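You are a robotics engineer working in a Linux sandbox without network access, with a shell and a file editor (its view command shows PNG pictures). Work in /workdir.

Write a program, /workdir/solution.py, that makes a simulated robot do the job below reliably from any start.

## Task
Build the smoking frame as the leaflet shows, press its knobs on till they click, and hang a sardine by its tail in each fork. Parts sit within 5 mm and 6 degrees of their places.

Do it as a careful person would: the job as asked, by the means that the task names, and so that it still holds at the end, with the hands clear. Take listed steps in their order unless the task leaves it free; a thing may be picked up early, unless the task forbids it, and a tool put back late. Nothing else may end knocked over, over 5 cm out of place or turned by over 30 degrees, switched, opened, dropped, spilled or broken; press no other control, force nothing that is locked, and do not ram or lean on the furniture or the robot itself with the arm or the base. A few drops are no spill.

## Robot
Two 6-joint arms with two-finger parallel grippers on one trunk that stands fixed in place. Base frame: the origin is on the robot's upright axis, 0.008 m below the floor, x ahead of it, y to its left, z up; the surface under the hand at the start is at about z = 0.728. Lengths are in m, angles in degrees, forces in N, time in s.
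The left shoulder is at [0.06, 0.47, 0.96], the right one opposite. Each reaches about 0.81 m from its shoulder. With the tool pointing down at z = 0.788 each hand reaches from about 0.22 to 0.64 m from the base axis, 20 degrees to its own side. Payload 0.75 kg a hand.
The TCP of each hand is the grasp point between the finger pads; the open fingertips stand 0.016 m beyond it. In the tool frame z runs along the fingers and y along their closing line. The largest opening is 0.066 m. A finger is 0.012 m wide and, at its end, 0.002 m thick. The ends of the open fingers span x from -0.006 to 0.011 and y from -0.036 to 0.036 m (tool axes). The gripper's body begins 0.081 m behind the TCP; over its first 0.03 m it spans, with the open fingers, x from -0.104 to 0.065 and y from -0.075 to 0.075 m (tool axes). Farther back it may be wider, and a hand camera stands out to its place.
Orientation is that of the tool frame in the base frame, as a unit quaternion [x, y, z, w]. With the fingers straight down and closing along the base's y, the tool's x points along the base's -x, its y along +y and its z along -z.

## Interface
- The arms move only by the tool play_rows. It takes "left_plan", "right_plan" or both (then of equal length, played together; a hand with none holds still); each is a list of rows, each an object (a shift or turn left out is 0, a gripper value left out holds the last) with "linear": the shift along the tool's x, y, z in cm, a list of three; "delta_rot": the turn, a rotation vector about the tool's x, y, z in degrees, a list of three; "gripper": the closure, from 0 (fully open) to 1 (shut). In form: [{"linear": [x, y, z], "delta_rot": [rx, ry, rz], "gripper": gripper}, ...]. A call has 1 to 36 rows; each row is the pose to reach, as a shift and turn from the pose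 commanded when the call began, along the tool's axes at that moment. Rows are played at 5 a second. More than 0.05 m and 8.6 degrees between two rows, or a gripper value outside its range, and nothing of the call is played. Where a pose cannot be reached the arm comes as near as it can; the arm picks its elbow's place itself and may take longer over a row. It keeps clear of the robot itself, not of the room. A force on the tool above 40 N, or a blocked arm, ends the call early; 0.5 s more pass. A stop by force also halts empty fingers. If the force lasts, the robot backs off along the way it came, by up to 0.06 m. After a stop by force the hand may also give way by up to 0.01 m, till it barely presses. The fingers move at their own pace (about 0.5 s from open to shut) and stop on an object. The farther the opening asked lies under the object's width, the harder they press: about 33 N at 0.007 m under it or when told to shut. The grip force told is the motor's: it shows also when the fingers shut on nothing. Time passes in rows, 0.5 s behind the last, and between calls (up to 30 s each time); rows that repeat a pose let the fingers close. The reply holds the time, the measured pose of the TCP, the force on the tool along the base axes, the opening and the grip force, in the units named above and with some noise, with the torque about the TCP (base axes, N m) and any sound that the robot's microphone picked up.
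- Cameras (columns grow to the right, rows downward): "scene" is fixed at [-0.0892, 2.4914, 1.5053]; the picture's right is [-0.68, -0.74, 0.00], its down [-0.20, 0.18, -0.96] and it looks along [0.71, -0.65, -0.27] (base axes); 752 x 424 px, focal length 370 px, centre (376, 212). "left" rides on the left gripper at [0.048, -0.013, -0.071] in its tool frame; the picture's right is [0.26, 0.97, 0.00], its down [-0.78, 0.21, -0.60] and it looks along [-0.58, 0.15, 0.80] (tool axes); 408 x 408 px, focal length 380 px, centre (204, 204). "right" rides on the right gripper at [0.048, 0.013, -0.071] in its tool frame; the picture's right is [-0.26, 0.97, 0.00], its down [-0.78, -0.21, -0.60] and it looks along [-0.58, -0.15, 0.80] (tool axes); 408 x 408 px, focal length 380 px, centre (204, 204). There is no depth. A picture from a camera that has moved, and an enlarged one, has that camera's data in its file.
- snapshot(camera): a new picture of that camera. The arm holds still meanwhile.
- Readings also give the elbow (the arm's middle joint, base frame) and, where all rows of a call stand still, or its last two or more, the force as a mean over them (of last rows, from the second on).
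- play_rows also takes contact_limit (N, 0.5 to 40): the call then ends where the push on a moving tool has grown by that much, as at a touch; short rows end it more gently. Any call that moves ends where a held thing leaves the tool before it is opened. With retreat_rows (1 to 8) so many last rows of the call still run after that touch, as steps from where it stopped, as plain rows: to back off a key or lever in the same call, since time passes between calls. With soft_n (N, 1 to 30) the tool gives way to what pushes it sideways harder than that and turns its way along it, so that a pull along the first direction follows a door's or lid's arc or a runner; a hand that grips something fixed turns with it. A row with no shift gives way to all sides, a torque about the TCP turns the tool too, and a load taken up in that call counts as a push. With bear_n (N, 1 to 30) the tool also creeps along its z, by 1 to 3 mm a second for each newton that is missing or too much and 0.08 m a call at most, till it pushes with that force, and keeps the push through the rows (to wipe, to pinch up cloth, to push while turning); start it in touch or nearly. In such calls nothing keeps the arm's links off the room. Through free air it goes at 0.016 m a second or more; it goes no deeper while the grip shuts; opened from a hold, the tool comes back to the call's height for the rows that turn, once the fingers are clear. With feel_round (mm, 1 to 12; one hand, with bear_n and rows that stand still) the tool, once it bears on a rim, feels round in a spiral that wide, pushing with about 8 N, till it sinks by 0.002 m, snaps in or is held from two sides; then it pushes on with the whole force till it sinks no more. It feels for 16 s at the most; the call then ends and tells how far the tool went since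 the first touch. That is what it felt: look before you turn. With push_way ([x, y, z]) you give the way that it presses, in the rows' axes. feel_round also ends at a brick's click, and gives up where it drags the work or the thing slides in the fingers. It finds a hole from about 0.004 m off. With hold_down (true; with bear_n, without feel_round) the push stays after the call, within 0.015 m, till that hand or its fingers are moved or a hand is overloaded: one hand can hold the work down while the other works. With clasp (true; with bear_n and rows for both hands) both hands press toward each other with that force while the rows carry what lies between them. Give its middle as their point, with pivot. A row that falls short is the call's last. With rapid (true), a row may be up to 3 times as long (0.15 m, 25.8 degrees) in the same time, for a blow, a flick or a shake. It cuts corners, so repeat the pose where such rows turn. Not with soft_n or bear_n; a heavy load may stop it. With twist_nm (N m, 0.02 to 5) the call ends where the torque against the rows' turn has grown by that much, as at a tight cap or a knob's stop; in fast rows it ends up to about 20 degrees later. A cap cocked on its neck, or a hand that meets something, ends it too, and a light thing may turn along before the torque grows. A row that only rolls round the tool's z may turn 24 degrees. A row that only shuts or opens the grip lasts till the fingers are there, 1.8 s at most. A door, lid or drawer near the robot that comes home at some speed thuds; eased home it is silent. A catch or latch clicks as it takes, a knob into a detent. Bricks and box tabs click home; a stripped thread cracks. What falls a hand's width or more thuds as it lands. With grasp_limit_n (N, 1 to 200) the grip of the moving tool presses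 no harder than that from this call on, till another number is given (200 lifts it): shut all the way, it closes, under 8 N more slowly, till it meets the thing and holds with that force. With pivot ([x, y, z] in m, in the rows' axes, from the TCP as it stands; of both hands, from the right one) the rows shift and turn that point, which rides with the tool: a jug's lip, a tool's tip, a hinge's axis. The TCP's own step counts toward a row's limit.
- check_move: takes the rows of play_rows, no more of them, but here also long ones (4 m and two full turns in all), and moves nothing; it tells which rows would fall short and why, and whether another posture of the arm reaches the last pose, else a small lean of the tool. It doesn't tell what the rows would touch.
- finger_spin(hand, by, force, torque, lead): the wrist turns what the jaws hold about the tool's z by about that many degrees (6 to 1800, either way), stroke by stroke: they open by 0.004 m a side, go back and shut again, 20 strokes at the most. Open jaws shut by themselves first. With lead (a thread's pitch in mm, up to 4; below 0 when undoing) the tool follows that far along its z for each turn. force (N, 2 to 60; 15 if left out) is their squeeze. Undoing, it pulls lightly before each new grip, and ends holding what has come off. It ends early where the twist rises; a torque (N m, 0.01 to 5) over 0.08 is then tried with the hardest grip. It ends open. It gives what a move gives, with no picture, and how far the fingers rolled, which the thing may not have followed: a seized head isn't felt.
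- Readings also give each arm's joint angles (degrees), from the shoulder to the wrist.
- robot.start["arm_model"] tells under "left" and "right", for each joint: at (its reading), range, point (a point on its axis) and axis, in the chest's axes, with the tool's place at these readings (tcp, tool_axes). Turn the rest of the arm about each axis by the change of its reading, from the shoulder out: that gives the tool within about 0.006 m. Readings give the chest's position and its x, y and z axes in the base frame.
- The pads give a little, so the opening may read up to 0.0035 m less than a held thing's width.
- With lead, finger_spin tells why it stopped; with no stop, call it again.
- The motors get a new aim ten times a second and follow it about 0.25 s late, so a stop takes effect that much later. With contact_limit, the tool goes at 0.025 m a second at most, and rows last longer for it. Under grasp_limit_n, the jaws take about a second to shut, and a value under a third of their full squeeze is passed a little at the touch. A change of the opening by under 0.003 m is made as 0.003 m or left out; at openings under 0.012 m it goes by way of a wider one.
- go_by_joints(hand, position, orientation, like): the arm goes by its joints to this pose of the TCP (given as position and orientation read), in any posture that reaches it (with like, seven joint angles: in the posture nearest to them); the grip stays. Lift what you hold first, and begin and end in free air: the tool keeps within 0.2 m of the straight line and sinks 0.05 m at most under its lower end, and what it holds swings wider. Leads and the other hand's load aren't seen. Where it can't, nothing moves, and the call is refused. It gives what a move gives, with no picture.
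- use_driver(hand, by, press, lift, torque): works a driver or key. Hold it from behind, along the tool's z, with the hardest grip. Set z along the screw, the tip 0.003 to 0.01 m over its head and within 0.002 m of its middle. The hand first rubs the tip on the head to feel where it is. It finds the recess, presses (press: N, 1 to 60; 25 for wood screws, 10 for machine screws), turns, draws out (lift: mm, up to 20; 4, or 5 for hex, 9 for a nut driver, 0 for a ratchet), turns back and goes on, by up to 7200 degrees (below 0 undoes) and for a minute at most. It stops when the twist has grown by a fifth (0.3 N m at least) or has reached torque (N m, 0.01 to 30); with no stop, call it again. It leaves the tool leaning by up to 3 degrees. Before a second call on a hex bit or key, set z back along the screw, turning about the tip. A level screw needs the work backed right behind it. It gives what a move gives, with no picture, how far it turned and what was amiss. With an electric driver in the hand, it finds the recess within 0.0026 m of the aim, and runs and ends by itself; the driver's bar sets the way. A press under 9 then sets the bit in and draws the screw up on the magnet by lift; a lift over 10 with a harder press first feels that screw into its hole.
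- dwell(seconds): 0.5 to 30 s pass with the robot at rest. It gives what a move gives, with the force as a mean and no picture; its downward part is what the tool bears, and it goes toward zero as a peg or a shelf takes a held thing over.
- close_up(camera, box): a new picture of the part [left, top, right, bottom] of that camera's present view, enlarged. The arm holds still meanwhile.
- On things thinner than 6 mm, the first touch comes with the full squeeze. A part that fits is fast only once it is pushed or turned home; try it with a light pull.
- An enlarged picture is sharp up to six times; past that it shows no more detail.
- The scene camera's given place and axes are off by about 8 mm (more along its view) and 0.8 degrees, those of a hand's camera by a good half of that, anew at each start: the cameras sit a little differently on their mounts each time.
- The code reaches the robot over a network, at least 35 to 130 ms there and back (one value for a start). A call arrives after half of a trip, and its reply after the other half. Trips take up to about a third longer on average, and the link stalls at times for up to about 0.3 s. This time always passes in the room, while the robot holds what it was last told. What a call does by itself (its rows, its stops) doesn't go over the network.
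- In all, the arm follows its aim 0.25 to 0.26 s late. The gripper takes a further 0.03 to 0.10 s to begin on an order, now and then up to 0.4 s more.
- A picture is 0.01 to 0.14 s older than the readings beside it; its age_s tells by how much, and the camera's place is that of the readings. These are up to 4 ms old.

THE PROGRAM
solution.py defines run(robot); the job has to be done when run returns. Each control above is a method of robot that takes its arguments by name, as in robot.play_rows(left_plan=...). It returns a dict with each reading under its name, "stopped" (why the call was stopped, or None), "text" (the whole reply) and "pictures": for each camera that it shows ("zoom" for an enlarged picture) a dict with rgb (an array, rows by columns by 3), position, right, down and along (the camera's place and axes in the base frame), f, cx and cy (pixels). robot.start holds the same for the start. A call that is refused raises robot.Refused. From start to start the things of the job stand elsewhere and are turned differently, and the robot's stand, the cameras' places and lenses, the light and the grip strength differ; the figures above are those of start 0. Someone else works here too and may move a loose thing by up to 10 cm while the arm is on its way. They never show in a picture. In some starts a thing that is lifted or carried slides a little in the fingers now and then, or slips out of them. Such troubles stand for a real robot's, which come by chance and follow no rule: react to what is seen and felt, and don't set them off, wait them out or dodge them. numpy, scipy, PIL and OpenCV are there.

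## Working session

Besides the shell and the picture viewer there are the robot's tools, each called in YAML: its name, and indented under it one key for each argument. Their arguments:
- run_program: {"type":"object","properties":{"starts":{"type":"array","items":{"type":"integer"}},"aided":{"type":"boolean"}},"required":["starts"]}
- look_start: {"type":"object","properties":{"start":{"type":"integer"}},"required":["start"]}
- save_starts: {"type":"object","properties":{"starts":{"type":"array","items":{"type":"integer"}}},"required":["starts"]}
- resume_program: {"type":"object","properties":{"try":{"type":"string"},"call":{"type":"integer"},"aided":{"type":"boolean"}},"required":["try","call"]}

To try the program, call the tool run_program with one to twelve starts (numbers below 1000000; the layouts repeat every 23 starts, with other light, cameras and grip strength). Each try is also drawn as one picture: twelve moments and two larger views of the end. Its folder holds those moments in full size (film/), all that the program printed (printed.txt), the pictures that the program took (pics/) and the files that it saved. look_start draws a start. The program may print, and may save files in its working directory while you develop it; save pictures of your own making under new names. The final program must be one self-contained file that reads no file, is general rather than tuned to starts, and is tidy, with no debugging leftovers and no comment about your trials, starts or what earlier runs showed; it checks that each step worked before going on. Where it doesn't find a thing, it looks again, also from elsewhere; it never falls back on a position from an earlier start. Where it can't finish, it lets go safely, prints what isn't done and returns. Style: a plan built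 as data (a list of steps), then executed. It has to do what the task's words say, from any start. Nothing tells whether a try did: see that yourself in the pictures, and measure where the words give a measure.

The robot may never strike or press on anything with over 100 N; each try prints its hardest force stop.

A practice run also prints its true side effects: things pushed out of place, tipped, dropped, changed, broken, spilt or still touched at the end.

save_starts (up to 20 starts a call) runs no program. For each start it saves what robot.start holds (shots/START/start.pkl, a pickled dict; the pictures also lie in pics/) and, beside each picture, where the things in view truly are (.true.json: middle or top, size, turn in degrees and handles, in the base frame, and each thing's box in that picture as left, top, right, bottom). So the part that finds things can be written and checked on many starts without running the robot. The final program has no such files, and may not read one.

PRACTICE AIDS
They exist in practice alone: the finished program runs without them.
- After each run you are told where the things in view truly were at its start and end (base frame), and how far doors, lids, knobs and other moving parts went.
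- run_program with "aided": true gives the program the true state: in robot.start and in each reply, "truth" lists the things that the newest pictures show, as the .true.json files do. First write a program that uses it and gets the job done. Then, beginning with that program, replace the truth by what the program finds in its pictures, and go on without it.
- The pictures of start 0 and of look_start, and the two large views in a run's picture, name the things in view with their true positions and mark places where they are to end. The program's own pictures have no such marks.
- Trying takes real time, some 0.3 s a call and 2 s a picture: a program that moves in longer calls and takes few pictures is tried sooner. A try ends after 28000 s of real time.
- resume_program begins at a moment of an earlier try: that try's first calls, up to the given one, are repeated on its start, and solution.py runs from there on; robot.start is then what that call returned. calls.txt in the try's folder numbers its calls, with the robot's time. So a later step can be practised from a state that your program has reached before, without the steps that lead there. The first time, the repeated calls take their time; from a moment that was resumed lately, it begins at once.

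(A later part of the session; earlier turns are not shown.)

run_program:
  starts: [1,7,13,2,19,37]
  aided: true

```text
start 1: the program ran to its end; ended at 891 s after 407 calls; force stops 0; side effects: sf bar is still touched; picture: runs/023_start1/film.png
truly, at the start (base frame, m): frame base middle [0.536, 0.065, 0.735], turned -90.0 degrees; frame post middle [0.341, 0.451, 0.734], turned -12.0 degrees; drip trough middle [0.414, 0.168, 0.728], turned -97.0 degrees; frame post middle [0.282, -0.312, 0.734], turned -176.0 degrees; drip trough middle [0.416, -0.042, 0.728], turned -96.0 degrees; fork bar middle [0.322, 0.063, 0.736], turned -92.0 degrees; brined sardine middle [0.497, 0.48, 0.735], turned -93.0 degrees; brined sardine middle [0.567, 0.448, 0.735], turned 90.0 degrees; brined sardine middle [0.624, 0.516, 0.735], turned 96.0 degrees; brined sardine middle [0.451, -0.337, 0.735], turned -85.0 degrees; brined sardine middle [0.517, -0.335, 0.735], turned -90.0 degrees; brined sardine middle [0.663, -0.338, 0.73], turned -11.0 degrees; lock knob middle [0.44, 0.291, 0.732], turned -58.0 degrees; lock knob middle [0.356, -0.186, 0.732], turned -174.0 degrees; post cradle middle [0.337, 0.439, 0.725], turned -102.0 degrees; post cradle middle [0.28, -0.299, 0.725], turned -86.0 degrees
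truly, at the end (base frame, m): frame base middle [0.536, 0.065, 0.735], turned -90.0 degrees; frame post middle [0.567, 0.255, 0.842], turned 160.0 degrees; drip trough middle [0.526, 0.151, 0.736], turned -90.0 degrees; frame post middle [0.569, -0.125, 0.842], turned 1.0 degrees; drip trough middle [0.526, -0.02, 0.736], turned -90.0 degrees; fork bar middle [0.271, 0.472, 1.138], turned -96.0 degrees; brined sardine middle [0.497, 0.48, 0.735], turned -93.0 degrees; brined sardine middle [0.567, 0.448, 0.735], turned 90.0 degrees; brined sardine middle [0.624, 0.516, 0.735], turned 96.0 degrees; brined sardine middle [0.451, -0.337, 0.735], turned -85.0 degrees; brined sardine middle [0.517, -0.335, 0.735], turned -90.0 degrees; brined sardine middle [0.663, -0.338, 0.73], turned -11.0 degrees; lock knob middle [0.44, 0.291, 0.732], turned -58.0 degrees; lock knob middle [0.356, -0.186, 0.732], turned -174.0 degrees

start 7: the program ran to its end; ended at 3148 s after 1206 calls; force stops 0; side effects: sf sardine1 is still touched; picture: runs/023_start7/film.png
truly, at the start (base frame, m): frame base middle [0.48, -0.091, 0.73], turned -83.0 degrees; frame post middle [0.225, 0.276, 0.729], turned 4.0 degrees; drip trough middle [0.344, 0.064, 0.723], turned -87.0 degrees; frame post middle [0.263, -0.458, 0.729], turned -171.0 degrees; drip trough middle [0.359, -0.203, 0.723], turned -90.0 degrees; fork bar middle [0.253, -0.084, 0.731], turned -89.0 degrees; brined sardine middle [0.408, 0.281, 0.731], turned 101.0 degrees; brined sardine middle [0.474, 0.29, 0.731], turned 96.0 degrees; brined sardine middle [0.539, 0.299, 0.731], turned 99.0 degrees; brined sardine middle [0.436, -0.515, 0.731], turned 119.0 degrees; brined sardine middle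 [0.495, -0.466, 0.731], turned -75.0 degrees; brined sardine middle [0.559, -0.446, 0.731], turned -72.0 degrees; lock knob middle [0.318, 0.259, 0.727], turned -87.0 degrees; lock knob middle [0.319, -0.321, 0.727], turned -100.0 degrees; brining board middle [0.495, -0.464, 0.716], turned -73.0 degrees; post cradle middle [0.26, -0.446, 0.72], turned -81.0 degrees
truly, at the end (base frame, m): frame base middle [0.48, -0.091, 0.73], turned -83.0 degrees; frame post middle [0.488, 0.102, 0.837], turned 127.0 degrees; drip trough middle [0.46, -0.006, 0.731], turned -83.0 degrees; frame post middle [0.532, -0.276, 0.837], turned 28.0 degrees; drip trough middle [0.481, -0.176, 0.731], turned -84.0 degrees; fork bar middle [0.486, -0.09, 0.935], turned -83.0 degrees; brined sardine middle [0.486, -0.002, 0.866], turned 7.0 degrees; brined sardine middle [0.269, 0.525, 1.197], turned -164.0 degrees; brined sardine middle [0.506, -0.175, 0.866], turned 9.0 degrees; brined sardine middle [0.436, -0.515, 0.731], turned 119.0 degrees; brined sardine middle [0.492, -0.06, 0.866], turned 9.0 degrees; brined sardine middle [0.499, -0.117, 0.866], turned -2.0 degrees; lock knob middle [0.486, 0.102, 0.953], turned -167.0 degrees; lock knob middle [0.531, -0.276, 0.953], turned 156.0 degrees

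start 13: the program ran to its end; ended at 1167 s after 495 calls; force stops 0; side effects: none; picture: runs/023_start13/film.png
truly, at the start (base frame, m): frame base middle [0.508, -0.005, 0.735], turned -97.0 degrees; frame post middle [0.303, 0.389, 0.734], turned -9.0 degrees; drip trough middle [0.379, 0.165, 0.728], turned -92.0 degrees; frame post middle [0.33, -0.403, 0.734], turned -177.0 degrees; drip trough middle [0.391, -0.077, 0.728], turned -92.0 degrees; fork bar middle [0.268, 0.031, 0.736], turned -96.0 degrees; brined sardine middle [0.441, 0.362, 0.735], turned 87.0 degrees; brined sardine middle [0.507, 0.355, 0.735], turned 82.0 degrees; brined sardine middle [0.623, 0.392, 0.728], turned -102.0 degrees; brined sardine middle [0.439, -0.335, 0.735], turned -93.0 degrees; brined sardine middle [0.505, -0.342, 0.735], turned -98.0 degrees; brined sardine middle [0.641, -0.349, 0.728], turned -151.0 degrees; lock knob middle [0.366, 0.321, 0.732], turned -136.0 degrees; lock knob middle [0.357, -0.246, 0.732], turned 103.0 degrees; post cradle middle [0.328, -0.391, 0.725], turned -87.0 degrees; brining board middle [0.505, -0.341, 0.721], turned -96.0 degrees
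truly, at the end (base frame, m): frame base middle [0.508, -0.005, 0.735], turned -97.0 degrees; frame post middle [0.563, 0.179, 0.842], turned 154.0 degrees; drip trough middle [0.509, 0.08, 0.736], turned -97.0 degrees; frame post middle [0.514, -0.198, 0.842], turned 13.0 degrees; drip trough middle [0.486, -0.089, 0.736], turned -98.0 degrees; fork bar middle [0.515, -0.007, 0.939], turned -97.0 degrees; brined sardine middle [0.441, 0.362, 0.735], turned 87.0 degrees; brined sardine middle [0.507, 0.355, 0.735], turned 82.0 degrees; brined sardine middle [0.623, 0.392, 0.728], turned -102.0 degrees; brined sardine middle [0.439, -0.335, 0.735], turned -93.0 degrees; brined sardine middle [0.505, -0.342, 0.735], turned -98.0 degrees; brined sardine middle [0.5, 0.025, 0.873], turned 177.0 degrees; lock knob middle [0.561, 0.179, 0.958], turned 134.0 degrees

start 2: the program ran to its end; ended at 1080 s after 459 calls; force stops 0; side effects: none; picture: runs/023_start2/film.png
truly, at the start (base frame, m): frame base middle [0.553, 0.124, 0.743], turned 97.0 degrees; frame post middle [0.315, 0.501, 0.742], turned -11.0 degrees; drip trough middle [0.418, 0.23, 0.736], turned -88.0 degrees; frame post middle [0.318, -0.201, 0.742], turned 175.0 degrees; drip trough middle [0.421, 0.048, 0.736], turned -93.0 degrees; fork bar middle [0.327, 0.139, 0.744], turned -91.0 degrees; brined sardine middle [0.472, 0.502, 0.743], turned 76.0 degrees; brined sardine middle [0.54, 0.485, 0.743], turned 85.0 degrees; brined sardine middle [0.606, 0.482, 0.743], turned 88.0 degrees; brined sardine middle [0.481, -0.295, 0.743], turned -98.0 degrees; brined sardine middle [0.569, -0.287, 0.743], turned 98.0 degrees; brined sardine middle [0.666, -0.267,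 0.738], turned 96.0 degrees; lock knob middle [0.385, 0.398, 0.74], turned -82.0 degrees; lock knob middle [0.383, -0.1, 0.74], turned -102.0 degrees; post cradle middle [0.312, 0.489, 0.733], turned -101.0 degrees; brining board middle [0.54, 0.484, 0.729], turned -93.0 degrees
truly, at the end (base frame, m): frame base middle [0.553, 0.124, 0.743], turned 97.0 degrees; frame post middle [0.498, 0.309, 0.85], turned 166.0 degrees; drip trough middle [0.551, 0.211, 0.744], turned -83.0 degrees; frame post middle [0.545, -0.069, 0.85], turned 29.0 degrees; drip trough middle [0.573, 0.039, 0.744], turned -83.0 degrees; fork bar middle [0.544, 0.122, 0.948], turned 97.0 degrees; brined sardine middle [0.402, 0.62, 0.733], turned -98.0 degrees; brined sardine middle [0.375, 0.416, 0.733], turned 78.0 degrees; brined sardine middle [0.606, 0.482, 0.743], turned 88.0 degrees; brined sardine middle [0.481, -0.295, 0.743], turned -98.0 degrees; brined sardine middle [0.569, -0.287, 0.743], turned 98.0 degrees; brined sardine middle [0.666, -0.267, 0.738], turned 96.0 degrees; lock knob middle [0.499, 0.309, 0.966], turned -85.0 degrees; lock knob middle [0.545, -0.069, 0.966], turned -159.0 degrees

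start 19: the program ran to its end; ended at 1237 s after 516 calls; force stops 0; side effects: none; picture: runs/023_start19/film.png
truly, at the start (base frame, m): frame base middle [0.476, 0.039, 0.731], turned -91.0 degrees; frame post middle [0.246, 0.377, 0.73], turned 6.0 degrees; drip trough middle [0.353, 0.16, 0.724], turned -91.0 degrees; frame post middle [0.266, -0.306, 0.73], turned 175.0 degrees; drip trough middle [0.358, -0.092, 0.724], turned -87.0 degrees; fork bar middle [0.265, 0.038, 0.732], turned -90.0 degrees; brined sardine middle [0.399, 0.404, 0.731], turned 89.0 degrees; brined sardine middle [0.465, 0.4, 0.731], turned 84.0 degrees; brined sardine middle [0.58, 0.333, 0.721], turned -95.0 degrees; brined sardine middle [0.425, -0.394, 0.731], turned -130.0 degrees; brined sardine middle [0.543, -0.336, 0.731], turned -103.0 degrees; brined sardine middle [0.633, -0.337, 0.731], turned -124.0 degrees; lock knob middle [0.322, 0.311, 0.728], turned 118.0 degrees; lock knob middle [0.391, -0.248, 0.728], turned -64.0 degrees; post cradle middle [0.246, 0.365, 0.721], turned -84.0 degrees; post cradle middle [0.266, -0.293, 0.721], turned -95.0 degrees
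truly, at the end (base frame, m): frame base middle [0.476, 0.039, 0.731], turned -91.0 degrees; frame post middle [0.513, 0.228, 0.838], turned 138.0 degrees; drip trough middle [0.468, 0.125, 0.732], turned -91.0 degrees; frame post middle [0.503, -0.152, 0.838], turned 39.0 degrees; drip trough middle [0.464, -0.048, 0.732], turned -92.0 degrees; fork bar middle [0.575, 0.095, 0.718], turned 86.0 degrees; brined sardine middle [0.445, 0.429, 0.733], turned 44.0 degrees; brined sardine middle [0.482, 0.404, 0.731], turned 70.0 degrees; brined sardine middle [0.585, 0.345, 0.721], turned -83.0 degrees; brined sardine middle [0.425, -0.394, 0.731], turned -130.0 degrees; brined sardine middle [0.543, -0.336, 0.731], turned -103.0 degrees; brined sardine middle [0.633, -0.337, 0.731], turned -124.0 degrees; lock knob middle [0.312, 0.255, 0.728], turned 17.0 degrees

start 37: the program ran to its end; ended at 878 s after 369 calls; force stops 0; side effects: sf bar is still touched; picture: runs/023_start37/film.png
truly, at the start (base frame, m): frame base middle [0.496, -0.012, 0.738], turned -92.0 degrees; frame post middle [0.283, 0.361, 0.738], turned -3.0 degrees; drip trough middle [0.377, 0.093, 0.732], turned -99.0 degrees; frame post middle [0.278, -0.398, 0.738], turned -172.0 degrees; drip trough middle [0.363, -0.132, 0.732], turned -86.0 degrees; fork bar middle [0.269, 0.002, 0.74], turned -93.0 degrees; brined sardine middle [0.441, 0.36, 0.739], turned 95.0 degrees; brined sardine middle [0.507, 0.363, 0.739], turned 90.0 degrees; brined sardine middle [0.573, 0.366, 0.739], turned 93.0 degrees; brined sardine middle [0.414, -0.405, 0.739], turned 95.0 degrees; brined sardine middle [0.5, -0.369, 0.739], turned -97.0 degrees; brined sardine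 middle [0.627, -0.416, 0.734], turned 39.0 degrees; lock knob middle [0.354, 0.351, 0.735], turned -135.0 degrees; lock knob middle [0.354, -0.263, 0.735], turned 74.0 degrees; bar rest middle [0.29, 0.001, 0.727], turned -93.0 degrees; post cradle middle [0.275, -0.386, 0.729], turned -81.0 degrees
truly, at the end (base frame, m): frame base middle [0.478, -0.004, 0.738], turned -86.0 degrees; frame post middle [0.499, 0.189, 0.846], turned -170.0 degrees; drip trough middle [0.461, 0.08, 0.74], turned -86.0 degrees; frame post middle [0.522, -0.192, 0.845], turned 4.0 degrees; drip trough middle [0.473, -0.091, 0.74], turned -86.0 degrees; fork bar middle [0.456, 0.232, 0.817], turned 140.0 degrees; brined sardine middle [0.441, 0.36, 0.739], turned 96.0 degrees; brined sardine middle [0.507, 0.363, 0.739], turned 90.0 degrees; brined sardine middle [0.572, 0.366, 0.739], turned 93.0 degrees; brined sardine middle [0.414, -0.405, 0.739], turned 95.0 degrees; brined sardine middle [0.5, -0.369, 0.739], turned -97.0 degrees; brined sardine middle [0.627, -0.416, 0.734], turned 39.0 degrees; lock knob middle [0.354, -0.263, 0.735], turned 74.0 degrees; brining board middle [0.507, 0.362, 0.725], turned -88.0 degrees; post cradle middle [0.281, 0.352, 0.729], turned -95.0 degrees; leaflet middle [0.76, 0.287, 0.853], turned -85.0 degrees
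```

```bash
cd /workdir && ls runs | tail -12 && wc -l src/*.py && cat exp/o.sh
```

```text
020_start1
021_start1
021_start2
022_start1
022_start13
022_start7
023_start1
023_start13
023_start19
023_start2
023_start37
023_start7
   193 src/a_geom.py
   368 src/b_vision.py
   251 src/c_parts.py
   326 src/d_arm.py
   147 src/e_room.py
   334 src/f_survey.py
   173 src/g_eyes.py
   197 src/h_steps.py
   140 src/i_plan.py
   209 src/j_work.py
  2338 total
#!/bin/bash
# brief view of a run's output: o.sh run [from-pattern]
D=/workdir/runs/$1; [ -d $D ] || D=$(ls -d $D*); for d in $D; do echo "== $(basename $d)"; sed -n "/${2:-.}/,\$p" $d/out.txt | grep -vE "^    (settle|[a-z ]+ [01]\.[0-9]+ [01]\.)" | grep -vE "${3:-^$}" | sed 's/np.float64//; s/ mm along the frame//g; s/array//; s/  */ /g' | cut -c1-170; done
```

```bash
cd /workdir && cat src/h_steps.py src/i_plan.py
```

```text
# ---------------------------------------------------------------------------
# The steps of the job: where each thing goes, by which ways, and what is looked at
# ---------------------------------------------------------------------------

Way = collections.namedtuple("Way", "path cost")


class Step:
    """One thing brought to its place, x millimetres along the frame.

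    A way's path holds the thing's poses, measured from its place: it is looked at in the first,
    aimed finely in the last but one, and let go in the last.
    """

    kind = None
    tip = (0, 0, 0)               # the thing's point that has to meet its place
    slack = (0.8, 0.8, 1.8)       # how finely that point is aimed, mm
    twist_slack = (0.7, 0.7, 5)   # and the thing's turn, degrees
    upright = np.eye(4)           # its pose in its place
    play = (2, 2, 3, 2, 2, 0)     # how far it is likely to settle from that, mm and degrees
    allowed = (3.5, 3.5, 3.5, 4, 4, 4)   # and how far it may
    rises = (10, 45)              # how steeply the other hand looks down on it, degrees
    ways = []

    def __init__(self, frame, x=0):
        self.frame, self.x = frame, x
        self.thing, self.watcher, self.done, self.tries = None, None, False, 0

    def __str__(self):
        return f"the {self.kind.name} at {self.x:+.0f} mm along the frame"

    def mates(self):
        """The parts that the thing goes into or onto."""
        return [self.frame.base] + self.frame.parts(TROUGH)

    def sight_place(self, eyes, pictures):
        """Measure the place and tie the pictures' cameras to it."""
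        self.frame.sight(eyes, pictures, [self.frame.base], self.place(), (2.5, 2.5, 2, 0, 0, 0.2))

    def finish(self, arm):
        """What has to be done at the place before letting go."""

    def seat(self, thing):
        """The pose that the thing has in its place, turned as nearly as it is now."""
        return min((self.place() @ self.upright @ turn for turn in self.kind.turns), key=lambda T: gap(T, thing.pose)[1])


class StandPost(Step):
    kind = POST
    ways = [Way([offset(z=z) @ turn for z in (46, 33, 3)], 0) for turn in SPINS]

    def place(self):
        return self.frame.base.pose @ offset(self.x, SOCKET_Y, PLATE_TOP)

    def spots(self, post):
        return [self.frame.base.around(self.x, SOCKET_Y, SOCKET_TOP, 55), post.around(0, 0, COLLAR, 50)]


class LayTrough(Step):
    kind = TROUGH
    slack, twist_slack, rises = (1.2, 1.2, 2), (1.5, 1.0, 0.8), (30, 70)
    play, allowed = (2, 2, 2, 3, 1.5, 1.5), (4.2, 4.2, 2.6, 4, 1.8, 4)
    ways = [Way([offset(y=25 * np.sign(tilt), z=z) @ spin(EX, -tilt) @ offset(y=-25 * np.sign(tilt)) @ turn
                 for z in (32, 9, 1.5)], abs(tilt) / 6) for turn in SPINS[::9] for tilt in both_ways(0, 6, 12, 18, 24)]

    def place(self):
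        return self.frame.base.pose @ offset(self.x, SEAT_Y, PLATE_TOP)

    def spots(self, trough):
        return [trough.around(x, 0, 12, 70) for x in (-60, 60)]


class LayBar(Step):
    kind = BAR
    twist_slack, rises = (1.0, 0.45, 0.3), (20, 60)
    play, allowed = (1, 1, 3, 3, 0.8, 0.3), (3.5, 3.5, 3.5, 10, 1.2, 1.2)
    ways = [Way([offset(z=z) for z in (40, 29, 3)], 0)]

    def mates(self):
        return self.frame.parts(POST)

    def place(self):
        a, b = (self.frame.part(POST, x) for x in both_ways(SOCKET_X))
        a, b = (post.point(0, 0, POST_LENGTH) - EZ * (POST_LENGTH - COLLAR) * MM for post in (a, b))
        return flat_pose(*(a + b) / 2, math.atan2(*(b - a)[1::-1]))

    def spots(self, bar):
        return [post.around(0, 0, POST_LENGTH, 50) for post in self.mates()]

    def sight_place(self, eyes, pictures):
        for post in self.mates():
            eyes.measure(post, pictures, post.pose, (0.7, 0.7, 1.5, 0.8, 0.8, 0)).anchor(post.pose)


class PressKnob(Step):
    kind = KNOB
    rises = (0, 30)
    ways = [Way([offset(z=z) @ turn for z in (30, 20, 8)], 0) for turn in SPINS]

    def mates(self):
        return [self.frame.part(POST, self.x), self.frame.part(BAR)]

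    def place(self):
        return self.frame.part(POST, self.x).pose @ offset(z=COLLAR + BAR_HEIGHT)

    def spots(self, knob):
        return [self.frame.part(POST, self.x).around(0, 0, POST_LENGTH, 55)]

    def sight_place(self, eyes, pictures):
        post = self.frame.part(POST, self.x)
        self.frame.sight(eyes, pictures, self.mates(), self.place(), (2, 2, 1.5, 0.3, 0.3, 0.3))
        with contextlib.suppress(Lost):
            eyes.measure(post, pictures, self.place(), (0.5, 0.5, 0.3, 0.1, 0.1, 0))

    def finish(self, arm):
        rest = arm.aim
        for force in (14, 20, 26, 32, 36):
            if re.search("heard.*(snap|click)", arm.bear(-EZ * force, rest)):
                return
        raise Trouble("the knob did not click")


class HangSardine(Step):
    kind = SARDINE
    tip = (NECK, 0, 0)
    slack, twist_slack, rises = (1, 2, 1.5), (3, 3, 4), (18, 55)
    upright = pose(rotation=axes_zy(EY, EX)) @ offset(-NECK)
    play, allowed = (1.5, 5, 2, 3, 3, 8), (6, 22, 7, 20, 20, 45)
    FROM_FRONT = [(-45, 4, 0), (-30, 4, 0), (0, 2.5, 0)]
    THROUGH_FRAME = [(70, -45, 32), (20, -45, 32), (-25, -45, 32), (-36, -25, 20), (-36, 4, 0), (-30, 4, 0), (0, 2.5, 0)]
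    ways = [Way([offset(y=y, z=z) @ spin(EX, pitch) @ hanging for y, z, pitch in path], cost)
            for hanging, (path, cost) in itertools.product(upright @ SARDINE.turns, ((FROM_FRONT, 0), (THROUGH_FRAME, 5)))]

    def mates(self):
        return []

    def place(self):
        return self.frame.part(BAR).pose @ offset(self.x, -27, 3.2)

    def spots(self, sardine):
        return [sardine.around(NECK + 8, 0, 0, 75), sardine.around(-65, 0, 0, 65)]

    def sight_place(self, eyes, pictures):
        parts = self.frame.parts(BAR) + self.frame.parts(KNOB)
        self.frame.sight(eyes, pictures, parts, self.place(), (2, 2.5, 1.2, 0.5, 0.2, 0.3))


PLAN = ([(StandPost, x) for x in both_ways(SOCKET_X)]
        + [(LayTrough, x) for x in both_ways(SEAT_X)]
        + [(LayBar, 0)]
        + [(PressKnob, x) for x in both_ways(SOCKET_X)]
        + [(HangSardine, x) for x in sorted(FORKS, key=abs)])


class Frame:
    """The smoking frame, as far as it is built."""

    def __init__(self):
        self.base = None
        self.steps = [step(self, x) for step, x in PLAN]

    def open_steps(self):
        return [step for step in self.steps if not step.done]

    def whole(self):
        return [self.base] + [step.thing for step in self.steps if step.thing]

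    def group(self, parts):
        """Some parts as one rigid thing, in the base's frame."""
        group = Thing(copy.copy(BASE), self.base.pose)
        group.kind.shape, group.members = Shape(), parts
        for part in parts:
            group.kind.shape.add(part.kind.shape, inv(group.pose) @ part.pose)
        return group

    def move(self, where):
        """Take note that the base stands there, with all that is on it."""
        change = where @ inv(self.base.pose)
        for part in self.whole():
            part.pose = change @ part.pose

    def sight(self, eyes, pictures, parts, about, sigma):
        """Measure the frame by some of its parts, and tie the pictures' cameras to it."""
        try:
            fit = eyes.measure(self.group(parts), pictures, about, sigma)
        except Lost:
            raise Lost(self.base) from None
        self.move(between(self.base.pose, fit.pose, 0.5 if norm(fit.x[:3]) < 5 * MM else 1))
        fit.anchor(self.base.pose)

    def parts(self, kind):
        return [step.thing for step in self.steps if step.kind is kind and step.thing]

    def part(self, kind, x=0):
        return next(step.thing for step in self.steps if step.kind is kind and step.x == x)


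# ---------------------------------------------------------------------------
# Choosing the arm, the grip and the way for a step
# ---------------------------------------------------------------------------

Option = collections.namedtuple("Option", "cost postures way")
Choice = collections.namedtuple("Choice", "cost arm thing grip pick")
BACK_OFF = offset(z=-60)


def lifted(tool):
    """The tool's poses that lift a thing clear."""
    return [shifted(tool, 0.025 * EZ), shifted(tool @ BACK_OFF, 0.025 * EZ)]


class Planner:
    def __init__(self, room):
        self.room, self.rng = room, np.random.default_rng(2)
        self.whim = 0   # chance added to costs, so that a step that failed is tried in another way

    @staticmethod
    def strain(arm, q):
        """How ill a posture suits fine work."""
        return ((20 * DEG / q[4]) ** 6 + (32 * DEG / (q[2] - arm.kin.crank)) ** 4
                + (8 * DEG / arm.kin.slack(q)) ** 2 + 2 * (not arm.steady(q)))

    def rate(self, arm, tools, opening, gauge, way=None):
        """The best postures that take the tool through these poses, or None."""
        options = []
        for q in arm.kin.solutions(tools[0]):
            run = [q]
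            for T in tools[1:]:
                q = arm.kin.nearest(T, q)
                if q is None or np.abs(q - run[-1]).max() > 50 * DEG or q[4] * run[0][4] < 0:
                    break
                run.append(q)
            else:
                options.append(Option(max(self.strain(arm, q) for q in run) + 0.1 * (q[3] ** 2 + q[5] ** 2), run, way))
        best = min(options, key=lambda option: option.cost, default=None)
        if best is None or best.cost > 15:
            return None
        balls = np.vstack([self.room.balls(arm, q, opening) for q in best.postures])
        for swelling, cost in ((1.9, 0), (1.5, 1), (1.2, 3)):
            if gauge(balls * (1, 1, 1, swelling)) > 0:
                return best._replace(cost=best.cost + cost + self.whim * self.rng.random())
        return None

    def lift(self, arm, where, grip, gauge):
        """How the arm takes a thing up from this pose with a grip, or lays it down there; None if it can't."""
        tool = where @ grip.tool
        if tool[2, 2] > -0.45 or abs(tool[2, 1]) > 0.7:
            return None
        option = self.rate(arm, [tool @ BACK_OFF, tool] + lifted(tool), grip.opening, gauge, where)
        return option and option._replace(cost=option.cost + grip.cost + 6 * tool[2, 1] ** 2)

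    def picks(self, arm, thing):
        """For each grip with which the arm can take the thing up, how."""
        gauge = self.room.gauge(without=[thing])
        options = {k: self.lift(arm, thing.pose, grip, gauge) for k, grip in enumerate(thing.kind.grips)}
        return {k: option for k, option in options.items() if option}

    def putting(self, arm, step):
        """A function that tells how the arm can put a thing in its place with a grip, if it can."""
        place, gauge, known = step.place(), self.room.gauge(without=[arm.held]), {}

        def best(grip, ways=step.ways):
            options = []
            for way in ways:
                tools = [place @ T @ grip.tool for T in way.path]
                key = (tools[0].round(4) + 0.0).tobytes()
                if key not in known:
                    known[key] = self.rate(arm, tools + [tools[-1] @ BACK_OFF], grip.opening, gauge)
                if known[key]:
                    options.append(known[key]._replace(cost=known[key].cost + way.cost, way=way))
            return min(options, key=lambda option: option.cost, default=None)
        return best

    def table(self, steps, things):
        """For each step and each thing, the best choice or None."""
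        choices = [[[] for _ in things] for _ in steps]
        for arm in self.room.arms:
            picks = [self.picks(arm, thing) for thing in things]
            for step, row in zip(steps, choices):
                putting = self.putting(arm, step)
                puts = {k: putting(step.kind.grips[k]) for k in set().union(*picks)}
                for thing, options, cell in zip(things, picks, row):
                    cell += [Choice(pick.cost + puts[k].cost, arm, thing, step.kind.grips[k], pick)
                             for k, pick in options.items() if puts[k]]
        return [[min(cell, key=lambda choice: choice.cost, default=None) for cell in row] for row in choices]

    def choose(self, steps, things):
        """What to take up, and how, for the first of these steps, so that the other things suit the rest."""
        if not things:
            raise Trouble(f"no {steps[0].kind.name} is to be seen")
        table = self.table(steps[:len(things)], things)
        _, order = optimize.linear_sum_assignment([[choice.cost if choice else 100 for choice in row] for row in table])
        if table[0][order[0]]:
            return table[0][order[0]]
        for thing in [things[k] for k in order]:
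            holds = [Choice(pick.cost, arm, thing, thing.kind.grips[k], pick)
                     for arm in self.room.arms for k, pick in self.picks(arm, thing).items()]
            with contextlib.suppress(Trouble):
                return self.relay(steps[0], holds)[0]
        raise Trouble(f"no hand can bring {steps[0]}")

    def landings(self, thing, gauge):
        """Poses in which the thing can be laid on the mat with room round it."""
        rng = np.random.default_rng(3)
        for _ in range(6000):
            x, y, yaw = rng.uniform((0.25, -0.5, 0), (0.8, 0.7, 2 * math.pi))
            where = flat_pose(x, y, self.room.table, yaw) @ rng.choice(thing.kind.rests[:2])
            balls = thing.balls(where)
            if distances(self.room.mat, balls[:, :3]).max() < -0.03 and gauge(balls) > 0.015:
                yield where

    def relay(self, step, holds):
        """The best of these holds on a thing, and how to lay it down so that a hand can go on to its place."""
        if not holds:
            raise Trouble(f"no hand can take up the {step.kind.name}")
        thing, found = holds[0].thing, []
        gauge = self.room.gauge(without=[thing])
        onward = [(put.cost, arm, grip) for arm in self.room.arms
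                  for grip, put in zip(step.kind.grips, map(self.putting(arm, step), step.kind.grips)) if put]
        onward.sort(key=lambda way: way[0] + way[2].cost)
        holds = sorted(holds, key=lambda hold: hold.cost)
        for where in self.landings(thing, self.room.gauge(without=[thing], floor=-1)):
            ups = ((cost, self.lift(arm, where, grip, gauge)) for cost, arm, grip in onward)
            up = next((cost + option.cost for cost, option in ups if option), None)
            for hold in holds if up else []:
                turn = min(step.kind.turns, key=lambda T: (where @ T @ hold.grip.tool)[2, 2])
                down = self.lift(hold.arm, where @ turn, hold.grip, gauge)
                if down:
                    found.append((hold.cost + down.cost + up, hold, down))
                    break
            if len(found) >= 25:
                break
        if not found:
            raise Trouble(f"there is nowhere to hand the {step.kind.name} over")
        return min(found, key=lambda way: way[0])[1:]
```

```bash
cd /workdir && cat src/j_work.py
```

```text
# ---------------------------------------------------------------------------
# Doing the steps
# ---------------------------------------------------------------------------

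class Job:
    TRIES = 9

    def __init__(self, robot):
        self.eyes = Finder(robot)
        self.room = self.eyes.room
        self.planner = Planner(self.room)
        self.frame = Frame()
        self.lost, self.fumbles = [], 0

    def take(self, choice):
        """Grip a thing, after a last look at it, and lift it."""
        arm, thing, grip = choice.arm, choice.thing, choice.grip
        self.eyes.park(self.room.other(arm))
        self.eyes.travel(arm, choice.pick.postures[0])
        fit = self.eyes.measure(thing, [arm.snapshot()], pose((thing.pose @ grip.tool)[:3, 3]), (3, 3, 0.7, 0, 0, 1.5))
        if norm(fit.x[:3]) > 7 * MM:
            raise Lost(thing)
        tool = thing.pose @ grip.tool
        arm.way_out = [tool @ BACK_OFF]
        arm.line(tool @ offset(z=-20), grip=grip.opening)
        arm.settle(tool @ offset(z=-20), frame=tool[:3, :3])
        arm.line(tool, step=0.005)
        arm.settle(tool, (1.5, 1, 1), (1.5, 1.5, 1.5), frame=tool[:3, :3], tries=2)
        arm.held, thing.grip, self.fumbles = thing, grip, 0
        arm.shut(thing.kind.squeeze)
        arm.check_hold()
        arm.line(*lifted(tool))
        arm.way_out = []

    def compare(self, watcher, step, thing, expected, sigma):
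        """Measure a thing against its place; expected() tells its likely pose and the frame of sigma."""
        for last in (False, True):
            pictures = self.eyes.photograph(watcher, [thing] + step.mates(), step.spots(thing), step.rises)
            try:
                step.sight_place(self.eyes, pictures)
                thing.pose, frame = expected()
                return self.eyes.measure(thing, pictures, frame, sigma)
            except Lost:
                if last:
                    raise

    def observe(self, arm, step):
        """Let the other hand's camera find how the held thing stands to its place."""
        arm.check_hold()
        thing = arm.held
        thing.pose = arm.tool @ inv(thing.grip.tool)
        self.compare(self.room.other(arm), step, thing, lambda: (thing.pose, arm.tool @ offset(z=10)), (3, 1.5, 2, 1.5, 3, 1.5))
        thing.grip = thing.grip._replace(tool=inv(thing.pose) @ arm.tool)

    @staticmethod
    def feel_toward(arm, start, end):
        """Go on in short stages; False if something stands in the way."""
        stages = math.ceil(gap(start, end)[0] / 0.011)
        for k in range(stages):
            goal = between(start, end, (k + 1) / stages)
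            arm.line(goal, step=0.0025, free=False)
            lag = (goal - arm.tool)[:3, 3] @ unit((end - start)[:3, 3])
            print('   lag', round(lag / MM, 1), ((goal - arm.tool)[:3, 3] / MM).round(1), arm.force)  # DEBUG
            if lag > 5 * MM:
                return False
        return True

    def put(self, arm, step, option):
        """Bring the held thing into its place."""
        thing, way = arm.held, option.way

        def tools():
            return [step.place() @ T @ thing.grip.tool for T in way.path]

        self.eyes.travel(arm, option.postures[0])
        arm.bound_for = option.postures
        if len(way.path) > 3:
            self.observe(arm, step)
            for tool in tools()[:-2]:
                arm.line(tool)
                arm.way_out.insert(0, tool)
        entry = arm.way_out[1:]
        for _ in range(4):
            self.observe(arm, step)
            hover, gate, end = tools()[-3:]
            distance, angle = gap(arm.tool, hover)
            print('  hover off', round(distance / MM, 1), round(angle / DEG, 1))  # DEBUG
            if distance < 8 * MM and angle < 5 * DEG:
                arm.way_out = [gate, hover] + entry
                arm.line(hover, gate, step=0.004)
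                arm.settle(gate, step.slack, step.twist_slack, apply(inv(thing.grip.tool), vec(*step.tip) * MM), step.place()[:3, :3])
                if self.feel_toward(arm, gate, end):
                    self.observe(arm, step)
                    print('  end off', vec(*gap(arm.tool, tools()[-1])) / (MM, DEG))  # DEBUG
                    if gap(arm.tool, tools()[-1])[0] < 6 * MM:
                        return
                arm.line(gate, free=False)
            arm.line(hover)
            arm.way_out = entry
        raise Trouble(f"{step} does not go in")

    def let_go(self, arm):
        thing = arm.held
        thing.pose = arm.tool @ inv(thing.grip.tool)
        arm.open(thing.grip.opening)
        arm.held, arm.bound_for, arm.way_out = None, [], [arm.tool @ BACK_OFF]
        arm.withdraw()

    def set_down(self, arm, option):
        """Lay the held thing on the mat."""
        tool = option.way @ arm.held.grip.tool
        self.eyes.travel(arm, option.postures[-1])
        arm.way_out = lifted(tool)
        arm.line(lifted(tool)[0], shifted(tool, 11 * MM * EZ))
        self.feel_toward(arm, shifted(tool, 11 * MM * EZ), shifted(tool, MM * EZ))
        self.let_go(arm)

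    def confirm(self, step):
        """Look whether a thing that was let go sits in its place."""
        thing = step.thing

        def expected():
            seat = step.seat(thing)
            return seat, pose(apply(seat, vec(*step.tip) * MM), step.place()[:3, :3])
        try:
            miss = self.compare(step.watcher, step, thing, expected, step.play).x[:6] / np.repeat((MM, DEG), 3)
        except Lost as lost:
            step.thing = None if lost.thing is thing else thing
            raise
        print('  sits', miss.round(1))  # DEBUG
        if np.any(np.abs(miss) > step.allowed):
            step.thing = None
            raise Trouble("it sits askew")
        step.done = True

    def attempt(self, step):
        """Take up a thing for the step and put it in its place or, if that hand can't, hand it over."""
        if not any(arm.held for arm in self.room.arms):
            self.take(self.planner.choose([s for s in self.frame.steps if s.kind is step.kind and not s.thing],
                                          [t for t in self.room.all(step.kind) if t not in self.frame.parts(step.kind)]))
        arm = next(arm for arm in self.room.arms if arm.held)
        thing = arm.held
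        self.eyes.park(self.room.other(arm))
        option = self.planner.putting(arm, step)(thing.grip)
        print('  put', arm.side, option and (round(option.cost, 1), (option.postures[-2] / DEG).round()), 'call', self.eyes.robot.n)  # DEBUG
        self.fumbles += 1
        if option is None or self.fumbles % 3 == 0:
            self.set_down(arm, self.planner.relay(step, [Choice(0, arm, thing, thing.grip, None)])[1])
            return
        self.put(arm, step, option)
        step.finish(arm)
        step.thing, step.watcher = thing, self.room.other(arm)
        self.let_go(arm)

    def recover(self):
        """Draw the hands back into free air, and find again what has moved or fallen."""
        for arm in self.room.arms:
            arm.bound_for = []
            if arm.held and not arm.holds():
                self.lost.append(arm.held)
                self.let_go(arm)
            arm.withdraw()
        while self.lost:
            thing = self.lost[0]
            if thing in self.frame.whole():
                group = self.frame.group([self.frame.base] + self.frame.parts(TROUGH) + self.frame.parts(POST))
                self.eyes.relocate(group)
                self.frame.move(group.pose)
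            elif not any(arm.held is thing for arm in self.room.arms):
                self.eyes.relocate(thing)
            self.lost = [other for other in self.lost if other is not thing]

    def build(self):
        self.frame.base = self.eyes.survey()
        while self.frame.open_steps():
            step = self.frame.open_steps()[0]
            if step.tries == self.TRIES:
                raise Trouble(f"{step} was tried {step.tries} times")
            self.planner.whim = 0.7 * max(step.tries - 1, 0)
            step.tries += 1
            print(step, 'try', step.tries, 'call', self.eyes.robot.n)  # DEBUG
            try:
                self.recover()
                if not step.thing:
                    self.attempt(step)
                if step.thing:
                    self.confirm(step)
            except Trouble as trouble:
                print(f"{step}: {trouble}")
                if isinstance(trouble, Lost):
                    self.lost.append(trouble.thing)

    def clear_hands(self):
        for arm in self.room.arms:
            with contextlib.suppress(Trouble):
                self.eyes.park(arm)


def run(robot):
    job = Job(robot)
    try:
        job.build()
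    except Trouble as trouble:
        print(f"Giving up: {trouble}")
    job.clear_hands()
    for step in job.frame.open_steps():
        print(f"Not done: {step}")
```

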